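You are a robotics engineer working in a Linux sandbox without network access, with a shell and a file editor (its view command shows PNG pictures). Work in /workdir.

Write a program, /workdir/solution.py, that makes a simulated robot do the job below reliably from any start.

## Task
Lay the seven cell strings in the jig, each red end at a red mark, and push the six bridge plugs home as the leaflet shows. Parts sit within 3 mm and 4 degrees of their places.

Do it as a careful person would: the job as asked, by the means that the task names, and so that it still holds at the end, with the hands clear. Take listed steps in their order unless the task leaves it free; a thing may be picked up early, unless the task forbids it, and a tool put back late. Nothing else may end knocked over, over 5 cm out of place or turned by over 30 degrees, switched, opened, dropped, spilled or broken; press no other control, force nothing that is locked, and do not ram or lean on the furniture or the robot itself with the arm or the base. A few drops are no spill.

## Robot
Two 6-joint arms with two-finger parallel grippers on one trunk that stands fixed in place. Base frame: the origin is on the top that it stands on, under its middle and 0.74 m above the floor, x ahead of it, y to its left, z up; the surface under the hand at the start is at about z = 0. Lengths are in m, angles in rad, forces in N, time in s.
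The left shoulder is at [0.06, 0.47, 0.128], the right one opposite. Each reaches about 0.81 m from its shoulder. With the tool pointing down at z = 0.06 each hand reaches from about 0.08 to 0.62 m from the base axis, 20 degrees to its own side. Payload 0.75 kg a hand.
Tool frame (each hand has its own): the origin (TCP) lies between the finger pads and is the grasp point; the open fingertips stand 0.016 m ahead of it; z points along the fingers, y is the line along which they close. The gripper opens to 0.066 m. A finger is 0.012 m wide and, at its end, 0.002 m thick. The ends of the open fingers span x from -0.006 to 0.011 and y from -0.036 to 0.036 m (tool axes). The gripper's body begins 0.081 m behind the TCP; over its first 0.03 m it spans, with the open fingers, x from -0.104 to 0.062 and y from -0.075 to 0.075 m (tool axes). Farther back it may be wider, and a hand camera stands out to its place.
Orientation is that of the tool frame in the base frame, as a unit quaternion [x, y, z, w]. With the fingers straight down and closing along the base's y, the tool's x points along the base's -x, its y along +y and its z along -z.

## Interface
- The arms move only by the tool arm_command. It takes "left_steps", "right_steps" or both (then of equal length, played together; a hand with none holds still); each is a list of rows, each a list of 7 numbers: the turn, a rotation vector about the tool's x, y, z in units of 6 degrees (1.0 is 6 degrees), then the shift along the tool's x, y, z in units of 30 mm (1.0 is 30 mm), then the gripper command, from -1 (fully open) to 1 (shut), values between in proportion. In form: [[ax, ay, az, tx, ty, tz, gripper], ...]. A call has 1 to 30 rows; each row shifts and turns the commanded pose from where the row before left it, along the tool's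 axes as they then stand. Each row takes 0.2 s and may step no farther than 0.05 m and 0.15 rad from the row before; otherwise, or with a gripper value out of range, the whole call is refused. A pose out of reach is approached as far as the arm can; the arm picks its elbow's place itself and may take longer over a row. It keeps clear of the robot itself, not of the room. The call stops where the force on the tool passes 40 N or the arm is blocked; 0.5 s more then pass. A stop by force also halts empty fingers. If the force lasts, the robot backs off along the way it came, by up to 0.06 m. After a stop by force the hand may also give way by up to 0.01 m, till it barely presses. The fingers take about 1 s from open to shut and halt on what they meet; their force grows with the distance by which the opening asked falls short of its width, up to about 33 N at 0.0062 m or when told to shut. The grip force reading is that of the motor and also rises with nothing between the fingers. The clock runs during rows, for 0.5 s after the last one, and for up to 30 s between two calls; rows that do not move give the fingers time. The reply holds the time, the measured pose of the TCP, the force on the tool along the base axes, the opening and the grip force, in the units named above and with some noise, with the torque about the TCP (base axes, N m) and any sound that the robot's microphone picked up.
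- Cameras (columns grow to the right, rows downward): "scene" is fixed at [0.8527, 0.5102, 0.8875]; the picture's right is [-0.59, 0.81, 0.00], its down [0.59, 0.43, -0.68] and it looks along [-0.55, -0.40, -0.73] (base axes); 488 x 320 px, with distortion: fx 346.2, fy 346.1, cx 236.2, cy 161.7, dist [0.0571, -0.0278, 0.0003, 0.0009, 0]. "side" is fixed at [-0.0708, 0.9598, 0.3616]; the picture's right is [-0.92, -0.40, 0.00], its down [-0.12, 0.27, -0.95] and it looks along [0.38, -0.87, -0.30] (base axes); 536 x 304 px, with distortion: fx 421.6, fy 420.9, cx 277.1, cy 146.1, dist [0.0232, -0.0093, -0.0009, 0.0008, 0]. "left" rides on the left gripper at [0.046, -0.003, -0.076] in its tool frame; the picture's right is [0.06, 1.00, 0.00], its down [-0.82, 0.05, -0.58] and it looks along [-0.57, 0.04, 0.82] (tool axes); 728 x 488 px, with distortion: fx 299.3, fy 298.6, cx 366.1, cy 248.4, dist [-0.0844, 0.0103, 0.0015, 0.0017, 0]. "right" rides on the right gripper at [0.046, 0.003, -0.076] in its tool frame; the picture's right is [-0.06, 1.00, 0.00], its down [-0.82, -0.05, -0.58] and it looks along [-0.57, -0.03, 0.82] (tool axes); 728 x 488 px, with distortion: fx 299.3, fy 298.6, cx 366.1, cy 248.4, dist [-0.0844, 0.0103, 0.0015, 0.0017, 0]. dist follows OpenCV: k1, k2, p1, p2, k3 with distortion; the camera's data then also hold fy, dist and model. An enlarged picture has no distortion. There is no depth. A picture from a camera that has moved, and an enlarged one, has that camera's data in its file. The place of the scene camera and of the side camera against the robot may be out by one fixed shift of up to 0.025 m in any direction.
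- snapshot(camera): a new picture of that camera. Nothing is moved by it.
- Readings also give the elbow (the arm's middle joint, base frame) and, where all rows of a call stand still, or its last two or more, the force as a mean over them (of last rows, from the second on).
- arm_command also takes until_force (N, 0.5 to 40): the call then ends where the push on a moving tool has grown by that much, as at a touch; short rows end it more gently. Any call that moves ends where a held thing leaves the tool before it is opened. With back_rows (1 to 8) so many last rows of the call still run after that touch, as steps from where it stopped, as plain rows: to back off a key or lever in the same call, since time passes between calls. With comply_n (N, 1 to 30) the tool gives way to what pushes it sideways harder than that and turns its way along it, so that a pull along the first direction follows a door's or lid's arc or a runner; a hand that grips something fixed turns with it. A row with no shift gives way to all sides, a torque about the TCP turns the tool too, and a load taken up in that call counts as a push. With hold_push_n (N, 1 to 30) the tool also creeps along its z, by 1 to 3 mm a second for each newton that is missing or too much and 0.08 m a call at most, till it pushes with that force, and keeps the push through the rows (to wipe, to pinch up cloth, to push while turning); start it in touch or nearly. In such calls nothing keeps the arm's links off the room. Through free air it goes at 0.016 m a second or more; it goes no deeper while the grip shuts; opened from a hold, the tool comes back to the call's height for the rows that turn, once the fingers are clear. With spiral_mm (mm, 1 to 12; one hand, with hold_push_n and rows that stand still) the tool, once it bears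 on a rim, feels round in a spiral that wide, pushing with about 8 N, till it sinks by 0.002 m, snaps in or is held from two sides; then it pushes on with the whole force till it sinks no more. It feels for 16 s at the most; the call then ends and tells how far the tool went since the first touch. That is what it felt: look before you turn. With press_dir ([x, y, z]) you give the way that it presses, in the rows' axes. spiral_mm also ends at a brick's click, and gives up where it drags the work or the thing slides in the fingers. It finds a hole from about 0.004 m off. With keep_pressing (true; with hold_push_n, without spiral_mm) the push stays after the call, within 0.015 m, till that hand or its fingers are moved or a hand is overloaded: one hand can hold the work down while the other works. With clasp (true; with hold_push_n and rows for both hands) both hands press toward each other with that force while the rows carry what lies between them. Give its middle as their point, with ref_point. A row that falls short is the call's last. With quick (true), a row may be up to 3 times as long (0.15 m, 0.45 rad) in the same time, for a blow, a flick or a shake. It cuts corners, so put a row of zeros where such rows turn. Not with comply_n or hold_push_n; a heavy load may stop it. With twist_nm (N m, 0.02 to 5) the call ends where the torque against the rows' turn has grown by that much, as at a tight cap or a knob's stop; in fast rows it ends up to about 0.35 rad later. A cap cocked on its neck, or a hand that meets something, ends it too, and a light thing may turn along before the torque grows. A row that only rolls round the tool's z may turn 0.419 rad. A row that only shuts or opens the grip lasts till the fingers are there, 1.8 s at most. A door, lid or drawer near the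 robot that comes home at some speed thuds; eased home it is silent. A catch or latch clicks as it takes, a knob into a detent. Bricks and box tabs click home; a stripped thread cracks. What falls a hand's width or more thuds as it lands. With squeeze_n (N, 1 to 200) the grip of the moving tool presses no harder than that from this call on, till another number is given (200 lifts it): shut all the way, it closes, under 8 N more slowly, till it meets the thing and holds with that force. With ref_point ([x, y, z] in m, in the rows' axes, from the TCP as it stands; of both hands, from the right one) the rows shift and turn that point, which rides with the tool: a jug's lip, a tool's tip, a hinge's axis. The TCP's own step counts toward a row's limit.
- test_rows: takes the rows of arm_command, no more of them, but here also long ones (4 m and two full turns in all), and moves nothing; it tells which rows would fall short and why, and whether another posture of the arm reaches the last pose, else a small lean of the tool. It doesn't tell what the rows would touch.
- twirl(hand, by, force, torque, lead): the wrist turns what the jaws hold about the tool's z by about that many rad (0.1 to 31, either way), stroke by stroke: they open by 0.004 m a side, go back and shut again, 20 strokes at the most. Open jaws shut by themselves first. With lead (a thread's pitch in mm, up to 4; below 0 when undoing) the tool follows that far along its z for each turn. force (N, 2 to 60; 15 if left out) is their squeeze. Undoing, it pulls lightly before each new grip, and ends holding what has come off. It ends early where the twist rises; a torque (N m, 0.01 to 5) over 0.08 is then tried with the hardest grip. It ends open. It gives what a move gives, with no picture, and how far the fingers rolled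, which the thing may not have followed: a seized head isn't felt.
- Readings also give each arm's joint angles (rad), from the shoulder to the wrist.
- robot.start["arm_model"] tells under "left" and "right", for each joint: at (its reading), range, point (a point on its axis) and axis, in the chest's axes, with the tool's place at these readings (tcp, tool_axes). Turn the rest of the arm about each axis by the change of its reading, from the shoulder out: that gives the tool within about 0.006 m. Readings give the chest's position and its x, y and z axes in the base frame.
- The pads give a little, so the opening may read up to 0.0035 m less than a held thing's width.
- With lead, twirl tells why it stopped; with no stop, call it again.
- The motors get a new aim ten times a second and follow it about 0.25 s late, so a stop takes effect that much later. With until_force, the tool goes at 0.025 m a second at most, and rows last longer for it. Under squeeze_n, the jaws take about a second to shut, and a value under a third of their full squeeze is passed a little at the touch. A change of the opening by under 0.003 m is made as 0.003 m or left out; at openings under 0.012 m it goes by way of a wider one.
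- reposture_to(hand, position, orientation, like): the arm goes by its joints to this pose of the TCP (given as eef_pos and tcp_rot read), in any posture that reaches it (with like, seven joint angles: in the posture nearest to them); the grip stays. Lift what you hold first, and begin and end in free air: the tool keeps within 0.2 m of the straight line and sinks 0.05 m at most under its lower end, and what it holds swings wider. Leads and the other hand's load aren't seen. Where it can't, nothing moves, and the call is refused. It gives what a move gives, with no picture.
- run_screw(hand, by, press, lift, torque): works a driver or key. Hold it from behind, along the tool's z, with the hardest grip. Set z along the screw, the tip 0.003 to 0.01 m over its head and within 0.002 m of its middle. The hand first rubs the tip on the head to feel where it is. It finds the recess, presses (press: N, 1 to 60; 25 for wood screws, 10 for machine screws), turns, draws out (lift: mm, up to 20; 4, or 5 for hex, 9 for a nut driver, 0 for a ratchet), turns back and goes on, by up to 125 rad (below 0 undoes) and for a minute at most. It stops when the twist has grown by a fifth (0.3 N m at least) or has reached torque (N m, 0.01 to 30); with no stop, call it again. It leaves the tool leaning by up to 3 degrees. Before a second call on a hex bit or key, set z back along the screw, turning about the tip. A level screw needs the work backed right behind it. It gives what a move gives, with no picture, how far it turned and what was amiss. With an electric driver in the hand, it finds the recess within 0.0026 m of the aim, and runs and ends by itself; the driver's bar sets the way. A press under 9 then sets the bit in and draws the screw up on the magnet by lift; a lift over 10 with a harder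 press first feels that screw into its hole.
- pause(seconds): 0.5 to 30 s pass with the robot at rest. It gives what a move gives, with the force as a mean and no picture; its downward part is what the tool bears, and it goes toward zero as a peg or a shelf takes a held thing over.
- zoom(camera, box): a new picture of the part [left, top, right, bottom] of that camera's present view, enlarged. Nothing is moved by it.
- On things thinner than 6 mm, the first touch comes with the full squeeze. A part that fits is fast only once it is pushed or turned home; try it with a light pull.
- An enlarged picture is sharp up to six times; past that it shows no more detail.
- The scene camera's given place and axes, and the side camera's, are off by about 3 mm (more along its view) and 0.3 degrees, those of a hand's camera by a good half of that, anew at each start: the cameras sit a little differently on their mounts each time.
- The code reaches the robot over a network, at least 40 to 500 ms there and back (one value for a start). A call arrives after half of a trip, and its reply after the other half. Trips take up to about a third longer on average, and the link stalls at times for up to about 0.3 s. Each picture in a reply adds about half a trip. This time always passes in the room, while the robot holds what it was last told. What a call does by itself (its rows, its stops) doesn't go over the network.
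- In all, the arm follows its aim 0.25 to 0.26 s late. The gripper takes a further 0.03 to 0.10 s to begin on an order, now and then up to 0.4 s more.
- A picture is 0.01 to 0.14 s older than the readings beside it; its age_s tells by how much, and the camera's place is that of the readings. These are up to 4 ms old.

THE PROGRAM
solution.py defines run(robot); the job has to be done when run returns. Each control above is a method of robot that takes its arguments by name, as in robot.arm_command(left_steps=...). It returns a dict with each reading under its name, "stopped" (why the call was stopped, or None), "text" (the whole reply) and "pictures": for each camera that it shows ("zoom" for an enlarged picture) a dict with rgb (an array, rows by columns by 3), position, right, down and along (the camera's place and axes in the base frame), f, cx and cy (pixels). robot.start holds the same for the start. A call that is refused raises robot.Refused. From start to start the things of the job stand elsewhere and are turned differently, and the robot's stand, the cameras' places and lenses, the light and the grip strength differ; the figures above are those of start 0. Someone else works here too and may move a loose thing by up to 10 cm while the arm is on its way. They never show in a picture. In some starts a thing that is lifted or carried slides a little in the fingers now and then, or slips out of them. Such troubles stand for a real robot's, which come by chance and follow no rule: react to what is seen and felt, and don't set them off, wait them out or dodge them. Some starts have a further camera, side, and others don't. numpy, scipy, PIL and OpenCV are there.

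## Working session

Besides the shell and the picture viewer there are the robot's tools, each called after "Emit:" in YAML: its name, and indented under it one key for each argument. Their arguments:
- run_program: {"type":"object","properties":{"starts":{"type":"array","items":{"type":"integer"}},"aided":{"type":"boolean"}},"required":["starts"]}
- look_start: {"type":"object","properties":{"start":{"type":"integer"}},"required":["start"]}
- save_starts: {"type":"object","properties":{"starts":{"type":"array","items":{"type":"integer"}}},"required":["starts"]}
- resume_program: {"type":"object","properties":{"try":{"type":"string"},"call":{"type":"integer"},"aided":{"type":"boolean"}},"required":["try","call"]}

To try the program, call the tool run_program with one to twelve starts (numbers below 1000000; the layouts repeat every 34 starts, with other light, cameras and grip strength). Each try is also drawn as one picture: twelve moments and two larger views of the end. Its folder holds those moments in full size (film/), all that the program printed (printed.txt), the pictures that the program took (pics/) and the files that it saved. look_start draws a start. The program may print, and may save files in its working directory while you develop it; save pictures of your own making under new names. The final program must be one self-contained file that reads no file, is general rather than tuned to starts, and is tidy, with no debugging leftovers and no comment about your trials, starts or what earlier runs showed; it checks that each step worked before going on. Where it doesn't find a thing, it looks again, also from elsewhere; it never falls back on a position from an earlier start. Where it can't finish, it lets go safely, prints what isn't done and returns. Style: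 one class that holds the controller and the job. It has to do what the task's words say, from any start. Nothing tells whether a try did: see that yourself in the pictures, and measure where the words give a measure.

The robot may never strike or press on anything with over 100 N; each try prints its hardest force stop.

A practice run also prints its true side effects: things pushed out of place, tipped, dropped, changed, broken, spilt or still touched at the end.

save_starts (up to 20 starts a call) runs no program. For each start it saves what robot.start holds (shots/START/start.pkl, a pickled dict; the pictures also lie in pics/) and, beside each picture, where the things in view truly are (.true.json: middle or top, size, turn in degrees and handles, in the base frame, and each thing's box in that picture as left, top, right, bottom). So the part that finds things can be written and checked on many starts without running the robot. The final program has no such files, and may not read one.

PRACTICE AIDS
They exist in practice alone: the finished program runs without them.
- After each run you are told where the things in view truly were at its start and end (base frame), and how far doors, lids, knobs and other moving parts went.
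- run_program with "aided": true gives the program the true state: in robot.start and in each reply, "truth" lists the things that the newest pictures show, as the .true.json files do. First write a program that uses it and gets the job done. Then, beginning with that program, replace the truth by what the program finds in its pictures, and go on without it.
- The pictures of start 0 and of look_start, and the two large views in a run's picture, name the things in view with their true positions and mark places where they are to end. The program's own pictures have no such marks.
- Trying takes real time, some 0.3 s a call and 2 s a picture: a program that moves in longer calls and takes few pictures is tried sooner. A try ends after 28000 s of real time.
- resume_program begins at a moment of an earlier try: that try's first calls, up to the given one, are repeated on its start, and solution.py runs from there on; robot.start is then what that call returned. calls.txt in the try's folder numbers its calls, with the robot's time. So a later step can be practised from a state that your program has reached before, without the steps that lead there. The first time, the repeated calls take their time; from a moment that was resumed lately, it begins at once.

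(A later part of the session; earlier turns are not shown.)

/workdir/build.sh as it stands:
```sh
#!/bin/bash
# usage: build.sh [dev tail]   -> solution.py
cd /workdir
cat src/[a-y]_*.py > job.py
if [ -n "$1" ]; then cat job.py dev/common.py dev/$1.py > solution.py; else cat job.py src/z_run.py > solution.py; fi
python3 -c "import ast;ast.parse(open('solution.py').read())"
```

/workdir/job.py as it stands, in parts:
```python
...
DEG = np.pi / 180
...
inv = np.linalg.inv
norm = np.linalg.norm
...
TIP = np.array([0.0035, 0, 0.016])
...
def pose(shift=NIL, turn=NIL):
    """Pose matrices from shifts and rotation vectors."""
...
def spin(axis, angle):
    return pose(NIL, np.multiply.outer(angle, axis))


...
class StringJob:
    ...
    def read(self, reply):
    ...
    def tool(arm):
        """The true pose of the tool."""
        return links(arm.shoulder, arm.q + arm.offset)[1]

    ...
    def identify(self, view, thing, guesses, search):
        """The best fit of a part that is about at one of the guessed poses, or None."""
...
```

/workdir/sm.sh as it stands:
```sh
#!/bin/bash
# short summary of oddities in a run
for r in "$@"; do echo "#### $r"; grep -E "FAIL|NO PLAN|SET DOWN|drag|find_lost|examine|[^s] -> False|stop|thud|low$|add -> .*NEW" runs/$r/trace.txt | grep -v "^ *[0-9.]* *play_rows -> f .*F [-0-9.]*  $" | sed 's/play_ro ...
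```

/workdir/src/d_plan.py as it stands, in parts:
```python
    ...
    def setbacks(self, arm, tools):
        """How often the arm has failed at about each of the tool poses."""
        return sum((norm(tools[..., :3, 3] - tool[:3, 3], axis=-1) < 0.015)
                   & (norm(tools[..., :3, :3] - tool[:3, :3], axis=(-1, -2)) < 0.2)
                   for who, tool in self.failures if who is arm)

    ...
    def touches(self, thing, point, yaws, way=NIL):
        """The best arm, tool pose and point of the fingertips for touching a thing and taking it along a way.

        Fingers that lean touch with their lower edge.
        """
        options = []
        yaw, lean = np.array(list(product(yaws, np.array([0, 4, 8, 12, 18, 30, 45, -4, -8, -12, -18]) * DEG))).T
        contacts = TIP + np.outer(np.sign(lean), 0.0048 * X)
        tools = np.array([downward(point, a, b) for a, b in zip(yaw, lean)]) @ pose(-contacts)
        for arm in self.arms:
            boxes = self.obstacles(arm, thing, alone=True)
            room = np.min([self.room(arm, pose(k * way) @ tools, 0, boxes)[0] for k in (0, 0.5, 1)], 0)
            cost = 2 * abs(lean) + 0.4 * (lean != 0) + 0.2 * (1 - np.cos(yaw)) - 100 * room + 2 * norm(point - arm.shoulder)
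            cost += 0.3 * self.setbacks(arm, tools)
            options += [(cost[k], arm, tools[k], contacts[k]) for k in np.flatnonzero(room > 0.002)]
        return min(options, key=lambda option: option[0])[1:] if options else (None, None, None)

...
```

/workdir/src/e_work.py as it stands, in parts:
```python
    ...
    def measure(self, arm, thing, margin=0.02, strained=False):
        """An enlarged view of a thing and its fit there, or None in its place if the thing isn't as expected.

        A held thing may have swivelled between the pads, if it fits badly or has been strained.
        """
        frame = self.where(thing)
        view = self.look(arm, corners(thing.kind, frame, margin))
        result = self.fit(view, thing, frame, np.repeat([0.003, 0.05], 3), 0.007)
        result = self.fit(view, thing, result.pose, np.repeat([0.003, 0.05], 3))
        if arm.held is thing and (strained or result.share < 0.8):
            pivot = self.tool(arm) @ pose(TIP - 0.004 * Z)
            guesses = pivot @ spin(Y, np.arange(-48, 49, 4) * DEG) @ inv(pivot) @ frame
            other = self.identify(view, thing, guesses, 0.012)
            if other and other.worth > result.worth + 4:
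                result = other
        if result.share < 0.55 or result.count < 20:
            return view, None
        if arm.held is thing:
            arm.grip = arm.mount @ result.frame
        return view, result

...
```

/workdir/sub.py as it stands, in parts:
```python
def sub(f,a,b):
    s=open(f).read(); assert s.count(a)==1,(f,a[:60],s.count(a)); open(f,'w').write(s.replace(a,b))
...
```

```bash
cd /workdir && ls runs/035_start17 | head -30; grep -n -B6 -A12 "FAIL" runs/035_start17/trace.txt | cut -c1-170 | head -120; cat mont.py
```

```text
bad1_measure.jpg
bad2_measure.jpg
bad3_low.jpg
bad4_measure.jpg
calls.txt
film
film.png
glides.pkl
pics
printed.txt
solution.py
start.pkl
state.pkl
trace.txt
154- 534.6    play_rows -> f 15 tip [-1.9  0.4 -3.4] rot [ 0.8  0.8 -0.3] F 22.1  
155- 536.0    play_rows -> f 18 tip [-2.5  0.3 -7.1] rot [ 0.8  1.5 -0.5] F 18.3 SNAP 
156- 540.3     measure -> 0.95 59 [-1.   0.3 -1.6  0.  -0.2 -0.1]
157- 540.3    sits -> True [-0.2 -0.4  0.2 -0.1 -0.2 -0.2]
158- 540.3  fill == bridge plug 3
159- 540.3   pick right [ 614.4 -323.     6.1] > [463.1  61.2  31.7] lean -50 cost 1.74 bridge plug 3
160: 543.7    measure -> FAIL bad1
161- 543.7   pick -> False w 0.0459
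162- 543.7   find_lost plug[ 614.4 -323.     6.1]
163- 543.7    survey {'plug'}
164- 547.6     add -> plug [ 613.5 -320.7    6. ] z [-1. -0. -0.]
165- 547.6   pick right [ 463.7 -325.4   22. ] > [463.1  61.2  31.7] lean -50 cost 1.99 bridge plug 3
166- 555.0    measure -> 1.00 62 [-0.3 -0.  -2.3 -0.3 -0.5  0.2]
167- 568.4    measure -> 1.00 38 [ 0.9  0.7 -1.3  0.1  0.1  0.1]
168- 568.4   pick -> True w 0.0288
169- 568.4   put right [ 463.6 -323.1   54.4] > [463.1  61.2  31.7] lean -50 cost 1.10 bridge plug 3
170- 574.2    measure -> 1.00 38 [ 1.   1.5  0.8  0.9  0.4 -0.5]
171- 574.2    insert 
172- 574.2      measure -> 1.00 38 [ 0.9  1.1 -0.6 -0.  -0.2 -0. ]
--
230- 688.0    play_rows -> f 9 tip [-0.6  1.3 -2.7] rot [0.2 0.4 0.2] F 17.3  
231- 689.4    play_rows -> f 12 tip [-2.4  1.3 -7.7] rot [0.3 1.  0.2] F 17.4 SNAP 
232- 693.5     measure -> 0.84 52 [-1.2  1.4 -1.   0.6 -0.2  0.2]
233- 693.5    sits -> True [-0.6  0.2  1.3  0.5 -0.2  0.2]
234- 693.5  fill == bridge plug 4
235- 693.5   pick right [ 681.8 -314.4    6.2] > [ 253.9 -162.7   31.7] lean -42 cost 1.03 bridge plug 4
236: 701.7    measure -> FAIL bad2
237- 701.7   pick -> False w 0.0459
238- 701.7   find_lost plug[ 677.1 -319.6    6.1]
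239- 701.7    survey {'plug'}
240- 705.3     add -> plug [ 681.5 -311.6    5.4] z [-1.  -0.   0.1]
241- 705.3   pick right [ 681.5 -311.6    5.4] > [ 253.9 -162.7   31.7] lean -50 cost 1.04 bridge plug 4
242- 709.3    measure -> 1.00 76 [-5.5  0.2 -6.2  0.3 -0.9  0.3]
243- 717.2    settle -> True off [ 2.8 -1.1  1.7]
244- 723.9    measure -> 1.00 40 [ 0.8  2.  -1.6  0.4  0.1 -0.4]
245- 723.9   pick -> True w 0.0288
246- 723.9   put right [ 679.4 -310.5   33.2] > [ 253.9 -162.7   31.7] lean -50 cost 0.34 bridge plug 4
247- 731.9    measure -> 0.95 38 [ 0.8 -0.3  1.1 -1.3  1.2  0.4]
248- 731.9    insert 
--
292- 811.8    play_rows -> f 12 tip [-0.5 -0.4 -5.4] rot [0.  0.  0.1] F 15.0  
293- 813.2    play_rows -> f 15 tip [-0.5 -0.4 -8.8] rot [-0.1  0.1  0.1] F 14.4 SNAP 
294- 817.3     measure -> 0.85 53 [-0.8 -0.7  2.6 -2.4 -0.4 -0.5]
295- 817.3    sits -> True [-0.8 -0.7  2.5 -2.4 -0.3 -0.6]
296- 817.3  fill == bridge plug 5
297- 817.3   pick right [ 614.3 -323.8    5.9] > [254.4 -72.7  31.7] lean -42 cost 1.31 bridge plug 5
298: 821.2    measure -> FAIL bad4
299- 821.2   pick -> False w 0.0459
300- 821.2   find_lost plug[ 614.3 -323.8    5.9]
301- 821.2    survey {'plug'}
302- 825.4     add -> plug [ 613.9 -320.6    6. ] z [-1. -0. -0.]
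303- 825.4   pick right [ 613.9 -320.6    6. ] > [254.4 -72.7  31.7] lean 45 cost 1.67 bridge plug 5
304- 831.3    measure -> 0.83 63 [ 3.1 -0.2 -0.6 -0.3  1.8 -0.5]
305- 831.3   pick -> False w 0.0459
306- 831.3   pick right [ 613.2 -317.1    2.6] > [254.4 -72.7  31.7] lean -42 cost 1.96 bridge plug 5
307- 840.9    measure -> 0.94 66 [-3.3 -0.  -5.2  0.   0.3  0.2]
308- 847.3    settle -> True off [-0.1 -0.3 -1.9]
309- 851.0    measure -> 1.00 38 [-0.4 -1.2 -0.4 -0.9 -0.4  0.3]
310- 851.0   pick -> True w 0.0288
import sys, cv2, numpy as np
def mont(files, out, cols=2, scale=1.0):
    ims=[cv2.imread(f) if isinstance(f,str) else f for f in files]
    ims=[cv2.resize(i,None,fx=scale,fy=scale,interpolation=cv2.INTER_CUBIC if scale>1 else cv2.INTER_AREA) for i in ims]
    h=max(i.shape[0] for i in ims); w=max(i.shape[1] for i in ims)
    rows=(len(ims)+cols-1)//cols
    M=np.zeros((rows*h,cols*w,3),np.uint8)
    for k,i in enumerate(ims):
        M[(k//cols)*h:(k//cols)*h+i.shape[0],(k%cols)*w:(k%cols)*w+i.shape[1]]=i
    cv2.imwrite(out,M)
if __name__=='__main__':
    mont(sys.argv[4:],sys.argv[1],int(sys.argv[2]),float(sys.argv[3]))
```

```bash
cd /workdir && python3 mont.py v/m.png 2 0.8 runs/035_start17/bad1_measure.jpg runs/035_start17/bad2_measure.jpg runs/035_start17/bad3_low.jpg runs/035_start17/bad4_measure.jpg
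```

```text
(no output)
```

View /workdir/v/m.png

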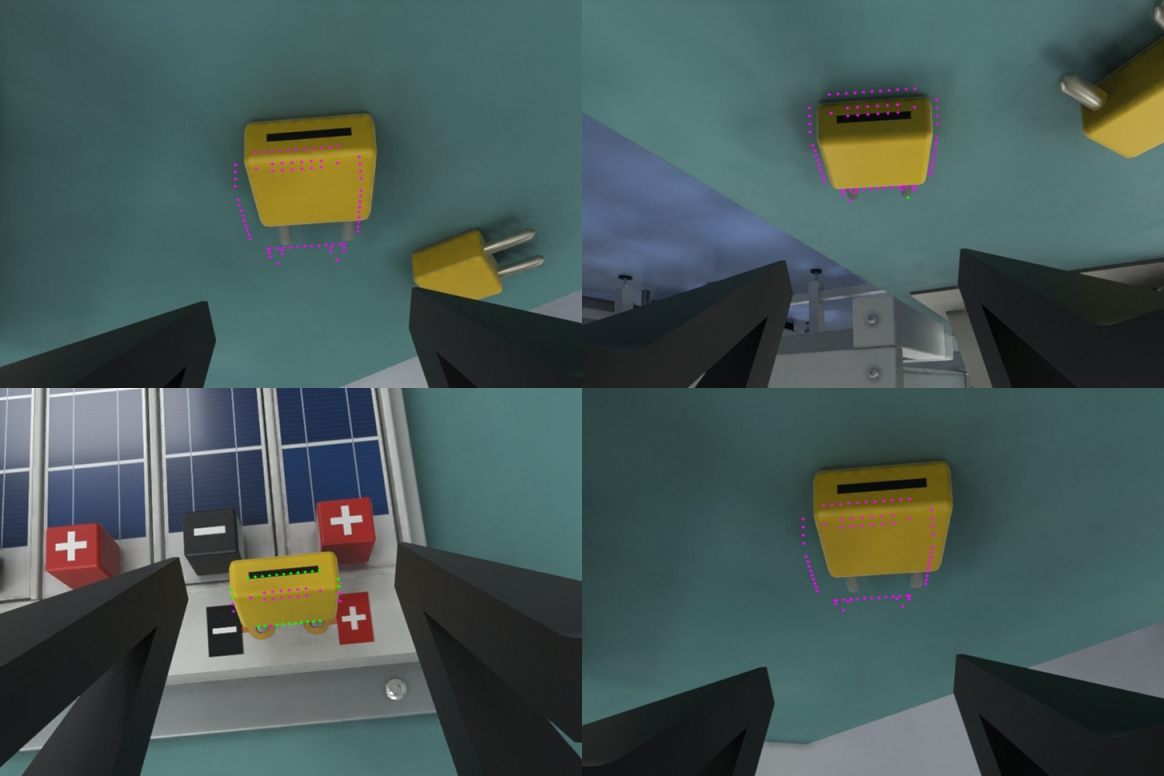

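```bash
cd /workdir && for s in 13 14 18; do echo "## $s"; awk '/push_home/{p=1} /fill ==/{p=0} p' runs/035_start$s/trace.txt | grep -A14 "lean 1[6-9]" | cut -c1-120 | head -34; done; grep -h -A1 "push_home" runs/03[45]_start*/trace.txt | head -0; python3 - <<'E'
import re,glob,collections
st=collections.defaultdict(list)
for f in glob.glob('/workdir/runs/03[0-5]_start*/trace.txt'):
    L=open(f).read().split('\n'); inph=False;cur=None
    for l in L:
        if 'push_home' in l: inph=True;cur=None
        elif ' pick ' in l or 'fill ==' in l: inph=False
        if inph:
            m=re.search(r'press (\w+) lean ([\d.]+)',l)
            if m: cur=[round(float(m[2])/2)*2,None,None]; st[cur[0]].append(cur)
            m=re.search(r'f ([\d.]+) tip \[(.*?)\].*F ([-\d.]+) (SNAP)?',l)
            if m and cur: cur[1]=(m[1],m[4]); cur[2]=m[2]
for k in sorted(st): print(k,len(st[k]),sum(1 for c in st[k] if c[1] and c[1][1]), collections.Counter(c[1][0] for c in st[k] if c[1] and c[1][1]))
E
```

```text
## 13
 637.2    press right lean 18.0
 638.8    play_rows -> f 3 tip [-0.5  0.5 -1.9] rot [ 0.2  0.1 -0.1] F 7.4  
 640.4    play_rows -> f 6 tip [-1.7 -0.4 -2.7] rot [ 0.5  0.9 -0.6] F 11.7  
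 642.0    play_rows -> f 9 tip [-2.2  0.2 -2.9] rot [ 1.   1.4 -0.6] F 14.6  
 643.5    play_rows -> f 12 tip [-2.1 -1.  -3.9] rot [ 1.3  1.7 -0.8] F 17.9  
 645.1    play_rows -> f 15 tip [-2.8  0.1 -3.3] rot [ 1.7  2.  -0.9] F 20.0  
 646.7    play_rows -> f 18 tip [-2.  -1.4 -3.7] rot [ 2.   2.5 -1.3] F 22.7  
 648.2    play_rows -> f 21 tip [-2.1 -1.7 -4.8] rot [ 2.4  3.2 -1.7] F 22.8  
 649.8    play_rows -> f 23 tip [-2.4 -1.  -4.4] rot [ 2.8  3.5 -1.8] F 26.5  
 654.8     measure -> 0.94 58 [-0.3 -0.2 -3.1 -0.  -0.9 -0.5]
 654.8    sits -> False [-0.6 -0.9  4.   1.5 -0.7 -0.7]
 654.8   push_home 
 663.3    measure -> 1.00 48 [ 2.5  1.6  1.1  3.8 -0.9  0.3]
 677.1    press right lean 12.0
 678.7    play_rows -> f 3 tip [-1.   1.1 -0.8] rot [ 0.3  0.3 -0.2] F 2.4  
## 14
 671.8    press right lean 17.6
 673.3    play_rows -> f 3 tip [-3.   1.5 -2.5] rot [0.1 0.4 0.1] F 1.3  
 674.7    play_rows -> f 6 tip [-3.1  1.8 -3.4] rot [0.4 0.7 0. ] F 10.5  
 676.1    play_rows -> f 9 tip [-2.7  1.1 -4. ] rot [ 0.6  0.9 -0.1] F 14.7  
 677.5    play_rows -> f 12 tip [-2.9  1.1 -3.8] rot [ 1.1  1.4 -0.5] F 14.8  
 679.0    play_rows -> f 15 tip [-3.2  0.9 -4.6] rot [ 1.5  1.8 -0.6] F 21.3  
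 680.4    play_rows -> f 18 tip [-3.4  0.7 -4.1] rot [ 1.9  2.4 -0.9] F 24.1  
 681.8    play_rows -> f 21 tip [-3.5  0.1 -4.4] rot [ 2.   2.7 -1.2] F 24.3  
 683.3    play_rows -> f 23 tip [-3.2 -0.2 -4.5] rot [ 2.2  2.9 -1.3] F 28.7  
 687.6     measure -> 0.92 57 [ 0.6  0.1 -2.6  0.5  2.  -0.1]
 687.6    sits -> False [-0.3 -0.5  6.3  1.5 -0.6 -0.1]
 687.6   push_home 
 695.7    measure -> 0.98 43 [-0.9 -0.5  0.5 -0.8  0.3  0.2]
 702.2    press right lean 12.0
 703.6    play_rows -> f 3 tip [ 1.1  1.2 -1.5] rot [ 0.5 -0.1  0. ] F 7.6  
## 18
 560.0    press right lean 18.0
 561.6    play_rows -> f 3 tip [-2.6  1.  -1.7] rot [ 0.1  0.5 -0. ] F 4.3  
 563.1    play_rows -> f 6 tip [-2.5  0.8 -0.9] rot [ 0.6  0.9 -0.3] F 13.1  
 564.7    play_rows -> f 9 tip [-3.2  1.2 -0.9] rot [ 0.7  1.3 -0.5] F 13.4  
 566.4    play_rows -> f 12 tip [-3.7  0.9 -1.3] rot [ 0.9  1.7 -0.6] F 16.9  
 567.9    play_rows -> f 15 tip [-3.1  0.3 -1.4] rot [ 1.3  2.  -0.8] F 19.9  
 569.5    play_rows -> f 18 tip [-3.2  0.1 -0.9] rot [ 1.8  2.4 -1. ] F 22.6  
 571.0    play_rows -> f 21 tip [-4.1  0.  -1.7] rot [ 2.1  3.1 -1.3] F 28.4  
 572.6    play_rows -> f 23 tip [-4.2 -0.7 -2.7] rot [ 2.4  3.6 -1.5] F 28.4  
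 577.3     measure -> 0.90 56 [ 0.1 -0.2 -1.4 -0.3 -1.2  0.8]
 577.3    sits -> False [-0.  -0.2  5.2  2.7  0.1  0.7]
 577.3   push_home 
 585.8    measure -> 0.98 43 [-0.9 -1.   1.4 -0.   0.9 -0.8]
 593.3    press right lean 12.0
 594.8    play_rows -> f 3 tip [-0.7  0.8 -0.2] rot [ 0.3  0.2 -0.1] F 4.8  
0 101 101 Counter({'12': 61, '15': 35, '9': 5})
2 1 1 Counter({'9': 1})
4 5 5 Counter({'12': 4, '15': 1})
8 4 4 Counter({'12': 4})
12 7 6 Counter({'12': 3, '6': 1, '18': 1, '15': 1})
18 11 7 Counter({'12': 4, '9': 2, '15': 1})
```

```bash
cd /workdir && cat sub.py && python3 - <<'E'
from sub import *
sub('src/e_work.py','''        A held thing may have swivelled between the pads, if it fits badly or has been strained.
''','''        One that fits badly or has been strained is sought more widely; a held one may have swivelled between the pads.
''')
sub('src/e_work.py','''        if arm.held is thing and (strained or result.share < 0.8):
            pivot = self.tool(arm) @ pose(TIP - 0.004 * Z)
            guesses = pivot @ spin(Y, np.arange(-48, 49, 4) * DEG) @ inv(pivot) @ frame
            other = self.identify(view, thing, guesses, 0.012)
''','''        if strained or result.share < 0.8:
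            pivot = self.tool(arm) @ pose(TIP - 0.004 * Z)
            swivels = np.arange(-48, 49, 4) * DEG if arm.held is thing else np.zeros(1)
            other = self.identify(view, thing, pivot @ spin(Y, swivels) @ inv(pivot) @ frame, 0.012)
''')
sub('src/d_plan.py','''            cost = 2 * abs(lean) + 0.4 * (lean != 0) + 0.2 * (1 - np.cos(yaw)) - 100 * room + 2 * norm(point - arm.shoulder)
            cost += 0.3 * self.setbacks(arm, tools)
''','''            cost = (4 * abs(lean) + 0.3 * (lean != 0) + 0.2 * (1 - np.cos(yaw)) - 100 * room
                    + 2 * norm(point - arm.shoulder) + 0.3 * self.setbacks(arm, tools))
''')
E
./build.sh trace
```

```text
def sub(f,a,b):
    s=open(f).read(); assert s.count(a)==1,(f,a[:60],s.count(a)); open(f,'w').write(s.replace(a,b))
def between(f,a,b,new):
    s=open(f).read(); i=s.index(a); k=s.index(b,i) if b else len(s); open(f,'w').write(s[:i]+new+s[k:])
```

Emit:
run_program:
  starts: [20,21,22,23,25,26,28,29,30,31,32,33]

```text
start 20: the program ran to its end; ended at 1354 s after 1053 calls; force stops 0; side effects: none; picture: runs/036_start20/film.png
truly, at the start (base frame, m): short cell string middle [0.326, 0.429, 0.011], turned 62.0 degrees; short cell string middle [0.403, 0.306, 0.011], turned 90.0 degrees; short cell string middle [0.343, 0.244, 0.011], turned 91.0 degrees; short cell string middle [0.399, 0.17, 0.011], turned -101.0 degrees; short cell string middle [0.291, -0.265, 0.011], turned -94.0 degrees; short cell string middle [0.25, -0.355, 0.011], turned -87.0 degrees; short cell string middle [0.265, -0.543, 0.011], turned -72.0 degrees; bridge plug middle [0.478, -0.301, 0.027], turned -90.0 degrees; bridge plug middle [0.537, -0.187, 0.006], turned -173.0 degrees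; bridge plug middle [0.478, -0.363, 0.027], turned -90.0 degrees; bridge plug middle [0.591, -0.35, 0.006], turned -115.0 degrees; bridge plug middle [0.39, -0.442, 0.006], turned -51.0 degrees; bridge plug middle [0.482, -0.548, 0.006], turned -84.0 degrees; bridge plug holder middle [0.5, -0.363, 0.011], turned -90.0 degrees; leaflet middle [0.616, 0.075, 0.133], turned -89.0 degrees
truly, at the end (base frame, m): short cell string middle [0.36, 0.042, 0.029], turned -90.0 degrees; short cell string middle [0.36, -0.003, 0.029], turned 90.0 degrees; short cell string middle [0.36, 0.087, 0.029], turned 90.0 degrees; short cell string middle [0.359, -0.049, 0.029], turned -90.0 degrees; short cell string middle [0.36, -0.183, 0.029], turned 90.0 degrees; short cell string middle [0.36, -0.137, 0.029], turned -90.0 degrees; short cell string middle [0.36, -0.093, 0.029], turned 90.0 degrees; bridge plug middle [0.464, -0.025, 0.028], turned -90.0 degrees; bridge plug middle [0.256, 0.02, 0.028], turned -90.0 degrees; bridge plug middle [0.464, -0.115, 0.028], turned -90.0 degrees; bridge plug middle [0.256, -0.161, 0.028], turned 90.0 degrees; bridge plug middle [0.464, 0.064, 0.028], turned 90.0 degrees; bridge plug middle [0.256, -0.071, 0.028], turned -90.0 degrees; bridge plug holder middle [0.499, -0.362, 0.011], turned -90.0 degrees
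All strings are laid and all plugs are home.
{'survey': 2, 'fill': 13, 'pick': 17, 'put': 16, 'find_lost': 1, 'inspect': 2, 'insert': 8, 'push_home': 6} 387 pics

start 21: the program ran to its end; ended at 1199 s after 740 calls; force stops 0; side effects: none; picture: runs/036_start21/film.png
truly, at the start (base frame, m): short cell string middle [0.254, 0.484, 0.011], turned -40.0 degrees; short cell string middle [0.311, 0.367, 0.011], turned 89.0 degrees; short cell string middle [0.268, 0.301, 0.011], turned 96.0 degrees; short cell string middle [0.182, 0.212, 0.011], turned -74.0 degrees; short cell string middle [0.207, -0.226, 0.011], turned 89.0 degrees; short cell string middle [0.306, -0.289, 0.011], turned -92.0 degrees; short cell string middle [0.257, -0.445, 0.011], turned 33.0 degrees; bridge plug middle [0.428, -0.251, 0.027], turned -90.0 degrees; bridge plug middle [0.472, -0.251, 0.027], turned -90.0 degrees; bridge plug middle [0.373, -0.385, 0.006], turned -159.0 degrees; bridge plug middle [0.526, -0.316, 0.006], turned -93.0 degrees; bridge plug middle [0.394, -0.483, 0.006], turned 111.0 degrees; bridge plug middle [0.632, -0.425, 0.006], turned 170.0 degrees; bridge plug holder middle [0.45, -0.313, 0.011], turned -90.0 degrees; leaflet middle [0.572, 0.217, 0.133], turned -88.0 degrees
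truly, at the end (base frame, m): short cell string middle [0.31, 0.092, 0.029], turned -90.0 degrees; short cell string middle [0.31, 0.001, 0.029], turned -90.0 degrees; short cell string middle [0.31, 0.137, 0.029], turned 90.0 degrees; short cell string middle [0.309, 0.047, 0.029], turned 90.0 degrees; short cell string middle [0.31, -0.133, 0.029], turned 90.0 degrees; short cell string middle [0.31, -0.043, 0.029], turned 90.0 degrees; short cell string middle [0.311, -0.088, 0.029], turned -90.0 degrees; bridge plug middle [0.414, -0.066, 0.028], turned -90.0 degrees; bridge plug middle [0.414, 0.025, 0.028], turned -90.0 degrees; bridge plug middle [0.206, -0.111, 0.028], turned -90.0 degrees; bridge plug middle [0.206, -0.021, 0.028], turned -90.0 degrees; bridge plug middle [0.414, 0.115, 0.028], turned 90.0 degrees; bridge plug middle [0.206, 0.07, 0.028], turned -90.0 degrees; bridge plug holder middle [0.45, -0.313, 0.011], turned -90.0 degrees; leaflet middle [0.572, 0.217, 0.133], turned -88.0 degrees
All strings are laid and all plugs are home.
{'survey': 1, 'fill': 13, 'pick': 16, 'put': 16, 'inspect': 2, 'insert': 6, 'push_home': 6} 231 pics

start 22: the program ran to its end; ended at 1252 s after 854 calls; force stops 0; side effects: none; picture: runs/036_start22/film.png
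truly, at the start (base frame, m): short cell string middle [0.294, 0.488, 0.011], turned 141.0 degrees; short cell string middle [0.352, 0.364, 0.011], turned 96.0 degrees; short cell string middle [0.299, 0.293, 0.011], turned 92.0 degrees; short cell string middle [0.259, 0.222, 0.011], turned -83.0 degrees; short cell string middle [0.286, -0.224, 0.011], turned 85.0 degrees; short cell string middle [0.221, -0.312, 0.011], turned -82.0 degrees; short cell string middle [0.338, -0.475, 0.011], turned -179.0 degrees; bridge plug middle [0.412, -0.203, 0.006], turned -74.0 degrees; bridge plug middle [0.57, -0.204, 0.006], turned -119.0 degrees; bridge plug middle [0.428, -0.313, 0.027], turned -90.0 degrees; bridge plug middle [0.555, -0.315, 0.006], turned 33.0 degrees; bridge plug middle [0.368, -0.341, 0.006], turned -96.0 degrees; bridge plug middle [0.635, -0.262, 0.006], turned 178.0 degrees; leaflet middle [0.582, 0.11, 0.133], turned -88.0 degrees; bridge plug holder middle [0.45, -0.313, 0.011], turned -90.0 degrees
truly, at the end (base frame, m): short cell string middle [0.31, 0.092, 0.029], turned -90.0 degrees; short cell string middle [0.31, 0.001, 0.029], turned -90.0 degrees; short cell string middle [0.31, 0.137, 0.029], turned 90.0 degrees; short cell string middle [0.31, 0.047, 0.029], turned 90.0 degrees; short cell string middle [0.311, -0.043, 0.029], turned 90.0 degrees; short cell string middle [0.311, -0.134, 0.029], turned 90.0 degrees; short cell string middle [0.309, -0.088, 0.029], turned -90.0 degrees; bridge plug middle [0.206, 0.069, 0.028], turned 90.0 degrees; bridge plug middle [0.206, -0.111, 0.028], turned -90.0 degrees; bridge plug middle [0.414, -0.066, 0.028], turned -90.0 degrees; bridge plug middle [0.414, 0.115, 0.028],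 turned -90.0 degrees; bridge plug middle [0.414, 0.024, 0.028], turned 90.0 degrees; bridge plug middle [0.206, -0.021, 0.028], turned -90.0 degrees; bridge plug holder middle [0.45, -0.314, 0.011], turned -90.0 degrees; leaflet middle [0.583, 0.11, 0.133], turned -88.0 degrees
All strings are laid and all plugs are home.
{'survey': 2, 'fill': 13, 'pick': 18, 'put': 17, 'inspect': 2, 'insert': 7, 'push_home': 7, 'find_lost': 1, 'drag': 1} 280 pics

start 23: the program ran to its end; ended at 1870 s after 935 calls; force stops 0; side effects: none; picture: runs/036_start23/film.png
truly, at the start (base frame, m): short cell string middle [0.308, 0.428, 0.011], turned -130.0 degrees; short cell string middle [0.272, 0.323, 0.011], turned -90.0 degrees; short cell string middle [0.283, 0.256, 0.011], turned 90.0 degrees; short cell string middle [0.223, 0.194, 0.011], turned -89.0 degrees; short cell string middle [0.235, -0.271, 0.011], turned -90.0 degrees; short cell string middle [0.343, -0.34, 0.011], turned -89.0 degrees; short cell string middle [0.342, -0.475, 0.011], turned 170.0 degrees; bridge plug middle [0.427, -0.28, 0.006], turned 7.0 degrees; bridge plug middle [0.6, -0.228, 0.006], turned 74.0 degrees; bridge plug middle [0.431, -0.393, 0.006], turned -43.0 degrees; bridge plug middle [0.593, -0.3, 0.006], turned -9.0 degrees; bridge plug middle [0.407, -0.466, 0.006], turned 70.0 degrees; bridge plug middle [0.522, -0.425, 0.027], turned -90.0 degrees; bridge plug holder middle [0.5, -0.363, 0.011], turned -90.0 degrees; leaflet middle [0.61, 0.101, 0.133], turned -87.0 degrees
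truly, at the end (base frame, m): short cell string middle [0.359, -0.047, 0.029], turned -90.0 degrees; short cell string middle [0.36, -0.003, 0.029], turned 90.0 degrees; short cell string middle [0.359, 0.087, 0.029], turned 90.0 degrees; short cell string middle [0.359, 0.041, 0.029], turned -90.0 degrees; short cell string middle [0.36, -0.093, 0.029], turned 90.0 degrees; short cell string middle [0.36, -0.183, 0.029], turned 90.0 degrees; short cell string middle [0.359, -0.137, 0.029], turned -90.0 degrees; bridge plug middle [0.256, -0.161, 0.028], turned -90.0 degrees; bridge plug middle [0.256, -0.07, 0.028], turned -90.0 degrees; bridge plug middle [0.464, -0.026, 0.028], turned 90.0 degrees; bridge plug middle [0.464, 0.064, 0.028], turned 90.0 degrees; bridge plug middle [0.407, -0.466, 0.006], turned 70.0 degrees; bridge plug middle [0.464, -0.116, 0.028], turned -90.0 degrees; bridge plug holder middle [0.499, -0.363, 0.011], turned -91.0 degrees; leaflet middle [0.615, 0.104, 0.133], turned -89.0 degrees
Not done: bridge plug 6
{'survey': 2, 'fill': 15, 'pick': 18, 'put': 19, 'find_lost': 1, 'inspect': 4, 'insert': 5, 'push_home': 7, 'examine': 7, 'drag': 60} 299 pics

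start 25: the program ran to its end; ended at 1773 s after 1060 calls; force stops 0; side effects: none; picture: runs/036_start25/film.png
truly, at the start (base frame, m): short cell string middle [0.374, 0.464, 0.011], turned -28.0 degrees; short cell string middle [0.369, 0.326, 0.011], turned 82.0 degrees; short cell string middle [0.269, 0.245, 0.011], turned 83.0 degrees; short cell string middle [0.336, 0.172, 0.011], turned -87.0 degrees; short cell string middle [0.263, -0.261, 0.011], turned 97.0 degrees; short cell string middle [0.343, -0.34, 0.011], turned -89.0 degrees; short cell string middle [0.352, -0.495, 0.011], turned -167.0 degrees; bridge plug middle [0.464, -0.321, 0.027], turned -85.0 degrees; bridge plug middle [0.605, -0.11, 0.006], turned -84.0 degrees; bridge plug middle [0.47, -0.383, 0.027], turned -85.0 degrees; bridge plug middle [0.629, -0.287, 0.006], turned -23.0 degrees; bridge plug middle [0.476, -0.444, 0.027], turned -85.0 degrees; bridge plug middle [0.557, -0.428, 0.006], turned 2.0 degrees; bridge plug holder middle [0.492, -0.381, 0.011], turned -85.0 degrees; leaflet middle [0.623, 0.177, 0.133], turned -93.0 degrees
truly, at the end (base frame, m): short cell string middle [0.36, 0.042, 0.029], turned -90.0 degrees; short cell string middle [0.36, -0.004, 0.029], turned 90.0 degrees; short cell string middle [0.36, 0.086, 0.029], turned 90.0 degrees; short cell string middle [0.359, -0.048, 0.029], turned -90.0 degrees; short cell string middle [0.36, -0.093, 0.029], turned 90.0 degrees; short cell string middle [0.36, -0.183, 0.029], turned 90.0 degrees; short cell string middle [0.36, -0.138, 0.029], turned -90.0 degrees; bridge plug middle [0.256, -0.161, 0.028], turned -90.0 degrees; bridge plug middle [0.256, -0.071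, 0.028], turned -90.0 degrees; bridge plug middle [0.464, -0.025, 0.028], turned -90.0 degrees; bridge plug middle [0.464, 0.065, 0.028], turned 90.0 degrees; bridge plug middle [0.464, -0.116, 0.028], turned -90.0 degrees; bridge plug middle [0.256, 0.019, 0.028], turned 90.0 degrees; bridge plug holder middle [0.489, -0.381, 0.011], turned -85.0 degrees; leaflet middle [0.623, 0.177, 0.133], turned -93.0 degrees
All strings are laid and all plugs are home.
{'survey': 1, 'fill': 13, 'pick': 15, 'put': 17, 'inspect': 2, 'insert': 9, 'push_home': 9, 'drag': 1, 'examine': 1} 307 pics

start 26: the program ran to its end; ended at 1192 s after 749 calls; force stops 0; side effects: none; picture: runs/036_start26/film.png
truly, at the start (base frame, m): short cell string middle [0.444, 0.419, 0.011], turned 66.0 degrees; short cell string middle [0.376, 0.311, 0.011], turned 85.0 degrees; short cell string middle [0.343, 0.244, 0.011], turned 91.0 degrees; short cell string middle [0.314, 0.175, 0.011], turned 85.0 degrees; short cell string middle [0.318, -0.268, 0.011], turned 84.0 degrees; short cell string middle [0.329, -0.353, 0.011], turned -94.0 degrees; short cell string middle [0.265, -0.478, 0.011], turned 97.0 degrees; bridge plug middle [0.584, -0.185, 0.006], turned -53.0 degrees; bridge plug middle [0.51, -0.238, 0.006], turned 131.0 degrees; bridge plug middle [0.468, -0.384, 0.027], turned -94.0 degrees; bridge plug middle [0.648, -0.353, 0.006], turned -24.0 degrees; bridge plug middle [0.464, -0.446, 0.027], turned -94.0 degrees; bridge plug middle [0.582, -0.456, 0.006], turned -157.0 degrees; leaflet middle [0.63, 0.105, 0.133], turned -89.0 degrees; bridge plug holder middle [0.49, -0.386, 0.011], turned -94.0 degrees
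truly, at the end (base frame, m): short cell string middle [0.36, 0.042, 0.029], turned -90.0 degrees; short cell string middle [0.36, -0.003, 0.029], turned 90.0 degrees; short cell string middle [0.36, 0.087, 0.029], turned 90.0 degrees; short cell string middle [0.36, -0.048, 0.029], turned -90.0 degrees; short cell string middle [0.36, -0.093, 0.029], turned 90.0 degrees; short cell string middle [0.359, -0.182, 0.029], turned 90.0 degrees; short cell string middle [0.359, -0.138, 0.029], turned -90.0 degrees; bridge plug middle [0.256, -0.071, 0.028], turned 90.0 degrees; bridge plug middle [0.256, 0.02, 0.028], turned 90.0 degrees; bridge plug middle [0.464, -0.026, 0.028], turned -90.0 degrees; bridge plug middle [0.256, -0.161, 0.028], turned -90.0 degrees; bridge plug middle [0.464, -0.116, 0.028], turned -90.0 degrees; bridge plug middle [0.464, 0.064, 0.028], turned 90.0 degrees; bridge plug holder middle [0.489, -0.385, 0.011], turned -94.0 degrees
All strings are laid and all plugs are home.
{'survey': 1, 'fill': 13, 'pick': 15, 'put': 14, 'inspect': 2, 'insert': 6, 'push_home': 6, 'drag': 1} 256 pics

start 28: the program ran to its end; ended at 1337 s after 772 calls; force stops 0; side effects: none; picture: runs/036_start28/film.png
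truly, at the start (base frame, m): short cell string middle [0.273, 0.49, 0.011], turned 139.0 degrees; short cell string middle [0.238, 0.355, 0.011], turned 91.0 degrees; short cell string middle [0.332, 0.29, 0.011], turned 93.0 degrees; short cell string middle [0.253, 0.216, 0.011], turned -86.0 degrees; short cell string middle [0.267, -0.212, 0.011], turned 93.0 degrees; short cell string middle [0.202, -0.312, 0.011], turned -75.0 degrees; short cell string middle [0.24, -0.462, 0.011], turned 147.0 degrees; bridge plug middle [0.41, -0.229, 0.027], turned 63.0 degrees; bridge plug middle [0.544, -0.194, 0.006], turned 57.0 degrees; bridge plug middle [0.428, -0.313, 0.027], turned -90.0 degrees; bridge plug middle [0.541, -0.332, 0.006], turned 113.0 degrees; bridge plug middle [0.459, -0.447, 0.006], turned -159.0 degrees; bridge plug middle [0.627, -0.414, 0.006], turned 6.0 degrees; bridge plug holder middle [0.45, -0.313, 0.011], turned -90.0 degrees; leaflet middle [0.565, 0.11, 0.133], turned -88.0 degrees
truly, at the end (base frame, m): short cell string middle [0.31, 0.001, 0.029], turned -90.0 degrees; short cell string middle [0.31, 0.091, 0.029], turned -90.0 degrees; short cell string middle [0.311, 0.047, 0.029], turned 90.0 degrees; short cell string middle [0.31, 0.137, 0.029], turned 90.0 degrees; short cell string middle [0.31, -0.133, 0.029], turned 90.0 degrees; short cell string middle [0.31, -0.043, 0.029], turned 90.0 degrees; short cell string middle [0.309, -0.088, 0.029], turned -90.0 degrees; bridge plug middle [0.414, 0.024, 0.028], turned -90.0 degrees; bridge plug middle [0.206, 0.07, 0.028], turned -90.0 degrees; bridge plug middle [0.414, -0.066, 0.028], turned -90.0 degrees; bridge plug middle [0.206, -0.021, 0.028], turned -90.0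 degrees; bridge plug middle [0.414, 0.115, 0.028], turned 90.0 degrees; bridge plug middle [0.206, -0.111, 0.028], turned 90.0 degrees; bridge plug holder middle [0.448, -0.314, 0.011], turned -89.0 degrees; leaflet middle [0.565, 0.11, 0.133], turned -88.0 degrees
All strings are laid and all plugs are home.
{'survey': 1, 'fill': 13, 'pick': 16, 'put': 17, 'inspect': 2, 'insert': 6, 'push_home': 6} 223 pics

start 29: the program ran to its end; ended at 1167 s after 721 calls; force stops 0; side effects: none; picture: runs/036_start29/film.png
truly, at the start (base frame, m): short cell string middle [0.283, 0.433, 0.011], turned 140.0 degrees; short cell string middle [0.293, 0.319, 0.011], turned 90.0 degrees; short cell string middle [0.332, 0.247, 0.011], turned 96.0 degrees; short cell string middle [0.285, 0.163, 0.011], turned -84.0 degrees; short cell string middle [0.331, -0.264, 0.011], turned 83.0 degrees; short cell string middle [0.333, -0.341, 0.011], turned -91.0 degrees; short cell string middle [0.292, -0.422, 0.011], turned -96.0 degrees; bridge plug middle [0.456, -0.254, 0.006], turned -116.0 degrees; bridge plug middle [0.526, -0.213, 0.006], turned -26.0 degrees; bridge plug middle [0.478, -0.363, 0.027], turned -90.0 degrees; bridge plug middle [0.604, -0.249, 0.006], turned -154.0 degrees; bridge plug middle [0.478, -0.425, 0.027], turned -90.0 degrees; bridge plug middle [0.648, -0.354, 0.006], turned 30.0 degrees; bridge plug holder middle [0.5, -0.363, 0.011], turned -90.0 degrees; leaflet middle [0.634, 0.063, 0.133], turned -91.0 degrees
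truly, at the end (base frame, m): short cell string middle [0.36, -0.048, 0.029], turned -90.0 degrees; short cell string middle [0.359, 0.042, 0.029], turned -90.0 degrees; short cell string middle [0.361, -0.003, 0.029], turned 90.0 degrees; short cell string middle [0.361, 0.087, 0.029], turned 90.0 degrees; short cell string middle [0.36, -0.092, 0.029], turned 90.0 degrees; short cell string middle [0.36, -0.184, 0.029], turned 90.0 degrees; short cell string middle [0.361, -0.138, 0.029], turned -90.0 degrees; bridge plug middle [0.256, 0.02, 0.028], turned -90.0 degrees; bridge plug middle [0.464, 0.064, 0.028], turned 90.0 degrees; bridge plug middle [0.464, -0.026, 0.028], turned -90.0 degrees; bridge plug middle [0.256, -0.161, 0.028], turned -90.0 degrees; bridge plug middle [0.464, -0.116, 0.028], turned -90.0 degrees; bridge plug middle [0.256, -0.071, 0.028], turned -90.0 degrees; bridge plug holder middle [0.5, -0.363, 0.011], turned -90.0 degrees
All strings are laid and all plugs are home.
{'survey': 1, 'fill': 13, 'pick': 16, 'put': 16, 'inspect': 2, 'insert': 6, 'push_home': 6} 224 pics

start 30: the program ran to its end; ended at 1256 s after 767 calls; force stops 0; side effects: none; picture: runs/036_start30/film.png
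truly, at the start (base frame, m): short cell string middle [0.206, 0.495, 0.011], turned -15.0 degrees; short cell string middle [0.351, 0.408, 0.011], turned 78.0 degrees; short cell string middle [0.205, 0.306, 0.011], turned 99.0 degrees; short cell string middle [0.224, 0.216, 0.011], turned -91.0 degrees; short cell string middle [0.252, -0.224, 0.011], turned 87.0 degrees; short cell string middle [0.283, -0.315, 0.011], turned -92.0 degrees; short cell string middle [0.289, -0.447, 0.011], turned -52.0 degrees; bridge plug middle [0.428, -0.251, 0.027], turned -90.0 degrees; bridge plug middle [0.563, -0.195, 0.006], turned 19.0 degrees; bridge plug middle [0.428, -0.313, 0.027], turned -90.0 degrees; bridge plug middle [0.644, -0.277, 0.006], turned 152.0 degrees; bridge plug middle [0.479, -0.471, 0.006], turned -113.0 degrees; bridge plug middle [0.581, -0.424, 0.006], turned 49.0 degrees; bridge plug holder middle [0.45, -0.313, 0.011], turned -90.0 degrees; leaflet middle [0.571, 0.086, 0.133], turned -85.0 degrees
truly, at the end (base frame, m): short cell string middle [0.31, 0.136, 0.029], turned 90.0 degrees; short cell string middle [0.31, 0.092, 0.029], turned -90.0 degrees; short cell string middle [0.309, 0.003, 0.029], turned -90.0 degrees; short cell string middle [0.309, 0.047, 0.029], turned 90.0 degrees; short cell string middle [0.31, -0.042, 0.029], turned 90.0 degrees; short cell string middle [0.309, -0.134, 0.029], turned 90.0 degrees; short cell string middle [0.31, -0.088, 0.029], turned -90.0 degrees; bridge plug middle [0.414, 0.024, 0.028], turned -90.0 degrees; bridge plug middle [0.206, -0.111, 0.028], turned -90.0 degrees; bridge plug middle [0.414, -0.066, 0.028], turned -90.0 degrees; bridge plug middle [0.206, 0.07, 0.028],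 turned -90.0 degrees; bridge plug middle [0.414, 0.115, 0.028], turned 90.0 degrees; bridge plug middle [0.206, -0.021, 0.028], turned -90.0 degrees; bridge plug holder middle [0.449, -0.313, 0.011], turned -90.0 degrees; leaflet middle [0.571, 0.086, 0.133], turned -85.0 degrees
All strings are laid and all plugs are home.
{'survey': 1, 'fill': 13, 'pick': 17, 'put': 17, 'inspect': 2, 'insert': 6, 'push_home': 7} 233 pics

start 31: the program ran to its end; ended at 1138 s after 710 calls; force stops 0; side effects: none; picture: runs/036_start31/film.png
truly, at the start (base frame, m): short cell string middle [0.297, 0.431, 0.011], turned 127.0 degrees; short cell string middle [0.364, 0.313, 0.011], turned 83.0 degrees; short cell string middle [0.328, 0.229, 0.011], turned 88.0 degrees; short cell string middle [0.279, 0.152, 0.011], turned 81.0 degrees; short cell string middle [0.227, -0.27, 0.011], turned 90.0 degrees; short cell string middle [0.325, -0.337, 0.011], turned -93.0 degrees; short cell string middle [0.295, -0.437, 0.011], turned -85.0 degrees; bridge plug middle [0.558, -0.213, 0.006], turned -30.0 degrees; bridge plug middle [0.631, -0.293, 0.006], turned 168.0 degrees; bridge plug middle [0.467, -0.356, 0.027], turned -88.0 degrees; bridge plug middle [0.616, -0.356, 0.006], turned -36.0 degrees; bridge plug middle [0.469, -0.418, 0.027], turned -88.0 degrees; bridge plug middle [0.64, -0.452, 0.006], turned -81.0 degrees; leaflet middle [0.632, 0.053, 0.133], turned -91.0 degrees; bridge plug holder middle [0.489, -0.355, 0.011], turned -88.0 degrees
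truly, at the end (base frame, m): short cell string middle [0.36, 0.042, 0.029], turned -90.0 degrees; short cell string middle [0.36, -0.003, 0.029], turned 90.0 degrees; short cell string middle [0.359, -0.047, 0.029], turned -90.0 degrees; short cell string middle [0.359, 0.087, 0.029], turned 90.0 degrees; short cell string middle [0.36, -0.093, 0.029], turned 90.0 degrees; short cell string middle [0.359, -0.183, 0.029], turned 90.0 degrees; short cell string middle [0.359, -0.138, 0.029], turned -90.0 degrees; bridge plug middle [0.464, 0.064, 0.028], turned 90.0 degrees; bridge plug middle [0.256, 0.02, 0.028], turned -90.0 degrees; bridge plug middle [0.464, -0.025, 0.028], turned -90.0 degrees; bridge plug middle [0.256, -0.161, 0.028], turned 90.0 degrees; bridge plug middle [0.464, -0.116, 0.028], turned -90.0 degrees; bridge plug middle [0.256, -0.071, 0.028], turned 90.0 degrees; bridge plug holder middle [0.488, -0.355, 0.011], turned -89.0 degrees
All strings are laid and all plugs are home.
{'survey': 3, 'fill': 13, 'pick': 17, 'put': 16, 'find_lost': 2, 'inspect': 2, 'insert': 6, 'push_home': 6} 232 pics

start 32: the program ran to its end; ended at 1338 s after 842 calls; force stops 0; side effects: none; picture: runs/036_start32/film.png
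truly, at the start (base frame, m): short cell string middle [0.455, 0.408, 0.011], turned -72.0 degrees; short cell string middle [0.358, 0.309, 0.011], turned 91.0 degrees; short cell string middle [0.332, 0.25, 0.011], turned 91.0 degrees; short cell string middle [0.279, 0.173, 0.011], turned -81.0 degrees; short cell string middle [0.315, -0.266, 0.011], turned 82.0 degrees; short cell string middle [0.312, -0.336, 0.011], turned -92.0 degrees; short cell string middle [0.246, -0.487, 0.011], turned -130.0 degrees; bridge plug middle [0.478, -0.301, 0.027], turned -90.0 degrees; bridge plug middle [0.522, -0.301, 0.027], turned -90.0 degrees; bridge plug middle [0.478, -0.363, 0.027], turned -90.0 degrees; bridge plug middle [0.607, -0.335, 0.006], turned -94.0 degrees; bridge plug middle [0.427, -0.557, 0.006], turned -62.0 degrees; bridge plug middle [0.618, -0.476, 0.006], turned 13.0 degrees; bridge plug holder middle [0.5, -0.363, 0.011], turned -90.0 degrees; leaflet middle [0.634, 0.046, 0.133], turned -90.0 degrees
truly, at the end (base frame, m): short cell string middle [0.359, 0.042, 0.029], turned -90.0 degrees; short cell string middle [0.36, -0.003, 0.029], turned 90.0 degrees; short cell string middle [0.36, 0.087, 0.029], turned 90.0 degrees; short cell string middle [0.36, -0.049, 0.029], turned -90.0 degrees; short cell string middle [0.359, -0.093, 0.029], turned 90.0 degrees; short cell string middle [0.36, -0.183, 0.029], turned 90.0 degrees; short cell string middle [0.36, -0.138, 0.029], turned -90.0 degrees; bridge plug middle [0.464, -0.025, 0.028], turned -90.0 degrees; bridge plug middle [0.464, 0.064, 0.028], turned -90.0 degrees; bridge plug middle [0.464, -0.116, 0.028], turned -90.0 degrees; bridge plug middle [0.256, -0.161, 0.028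], turned 90.0 degrees; bridge plug middle [0.256, -0.071, 0.028], turned -90.0 degrees; bridge plug middle [0.256, 0.02, 0.028], turned 90.0 degrees; bridge plug holder middle [0.498, -0.363, 0.011], turned -89.0 degrees
All strings are laid and all plugs are home.
{'survey': 1, 'fill': 13, 'pick': 15, 'put': 15, 'inspect': 2, 'insert': 6, 'push_home': 6} 272 pics

start 33: the program ran to its end; ended at 1400 s after 765 calls; force stops 0; side effects: none; picture: runs/036_start33/film.png
truly, at the start (base frame, m): short cell string middle [0.469, 0.405, 0.011], turned 4.0 degrees; short cell string middle [0.145, 0.248, 0.011], turned 157.0 degrees; short cell string middle [0.3, 0.277, 0.011], turned 97.0 degrees; short cell string middle [0.341, 0.19, 0.011], turned -79.0 degrees; short cell string middle [0.287, -0.267, 0.011], turned 90.0 degrees; short cell string middle [0.248, -0.363, 0.011], turned -77.0 degrees; short cell string middle [0.356, -0.499, 0.011], turned -107.0 degrees; bridge plug middle [0.478, -0.301, 0.027], turned -90.0 degrees; bridge plug middle [0.608, -0.251, 0.006], turned 88.0 degrees; bridge plug middle [0.418, -0.377, 0.006], turned 94.0 degrees; bridge plug middle [0.665, -0.341, 0.006], turned -122.0 degrees; bridge plug middle [0.59, -0.378, 0.006], turned -100.0 degrees; bridge plug middle [0.653, -0.431, 0.006], turned -5.0 degrees; bridge plug holder middle [0.5, -0.363, 0.011], turned -90.0 degrees; leaflet middle [0.628, 0.032, 0.133], turned -90.0 degrees
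truly, at the end (base frame, m): short cell string middle [0.36, -0.003, 0.029], turned 90.0 degrees; short cell string middle [0.36, 0.087, 0.029], turned 90.0 degrees; short cell string middle [0.36, 0.042, 0.029], turned -90.0 degrees; short cell string middle [0.36, -0.048, 0.029], turned -90.0 degrees; short cell string middle [0.36, -0.182, 0.029], turned 90.0 degrees; short cell string middle [0.36, -0.093, 0.029], turned 90.0 degrees; short cell string middle [0.36, -0.137, 0.029], turned -90.0 degrees; bridge plug middle [0.464, -0.116, 0.028], turned -90.0 degrees; bridge plug middle [0.256, 0.02, 0.028], turned -90.0 degrees; bridge plug middle [0.464, 0.065, 0.028], turned 90.0 degrees; bridge plug middle [0.464, -0.026, 0.028], turned 90.0 degrees; bridge plug middle [0.256, -0.161, 0.028], turned 90.0 degrees; bridge plug middle [0.256, -0.071, 0.028], turned 90.0 degrees; bridge plug holder middle [0.5, -0.363, 0.011], turned -90.0 degrees
All strings are laid and all plugs are home.
{'survey': 2, 'fill': 13, 'pick': 17, 'put': 16, 'find_lost': 1, 'inspect': 2, 'insert': 6, 'push_home': 6, 'drag': 2} 234 pics
```

```bash
cd /workdir; W=150 ./sm.sh 036_start23 | awk '!/NO PLAN|drag \[/ || c++<8' | head -70; tail -5 runs/036_start23/trace.txt
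```

```text
#### 036_start23
 660.7 F [ 0.9 -2.1 1.2] stopped in row 8 (left hand): the held thing left the tool; the commanded pose is now the measured one
 661.8 pick -> False w 0.0
 661.8 find_lost string[224.1 193.8 34.7]
1190.9 examine bridge plug 3
1397.0 pick -> False w 0.0457
1679.8 plan -> NO PLAN
1679.8 drag [580.5 68.4 -2.2]
1679.8 plan -> NO PLAN
1679.8 drag [580.5 68.4 -2.2]
1679.8 plan -> NO PLAN
1679.8 drag [580.5 68.4 -2.2]
1679.8 plan -> NO PLAN
1679.8 drag [580.5 68.4 -2.2]
1679.8 fill -> FAILED
1718.4 examine bridge plug 3
1734.2 examine bridge plug 5
1741.5 fill -> FAILED
1779.9 examine bridge plug 3
1796.0 examine bridge plug 5
1803.3 fill -> FAILED
1841.7 examine bridge plug 3
1857.8 examine bridge plug 5
1857.8    measure -> 0.99 144 [ 0.5 -0.9  0.9 -0.1 -0.  -0.1]
1857.8   sits -> True [-0.5  1.  -1.1  0.2 -0.7 -0.1]
1857.8   examine bridge plug 5
1865.2     measure -> 0.79 49 [-1.   3.5 -6.1  0.2  1.  -0. ]
1865.2    sits -> True [-0.2  0.2  0.1 -0.   0.4 -0. ]
```

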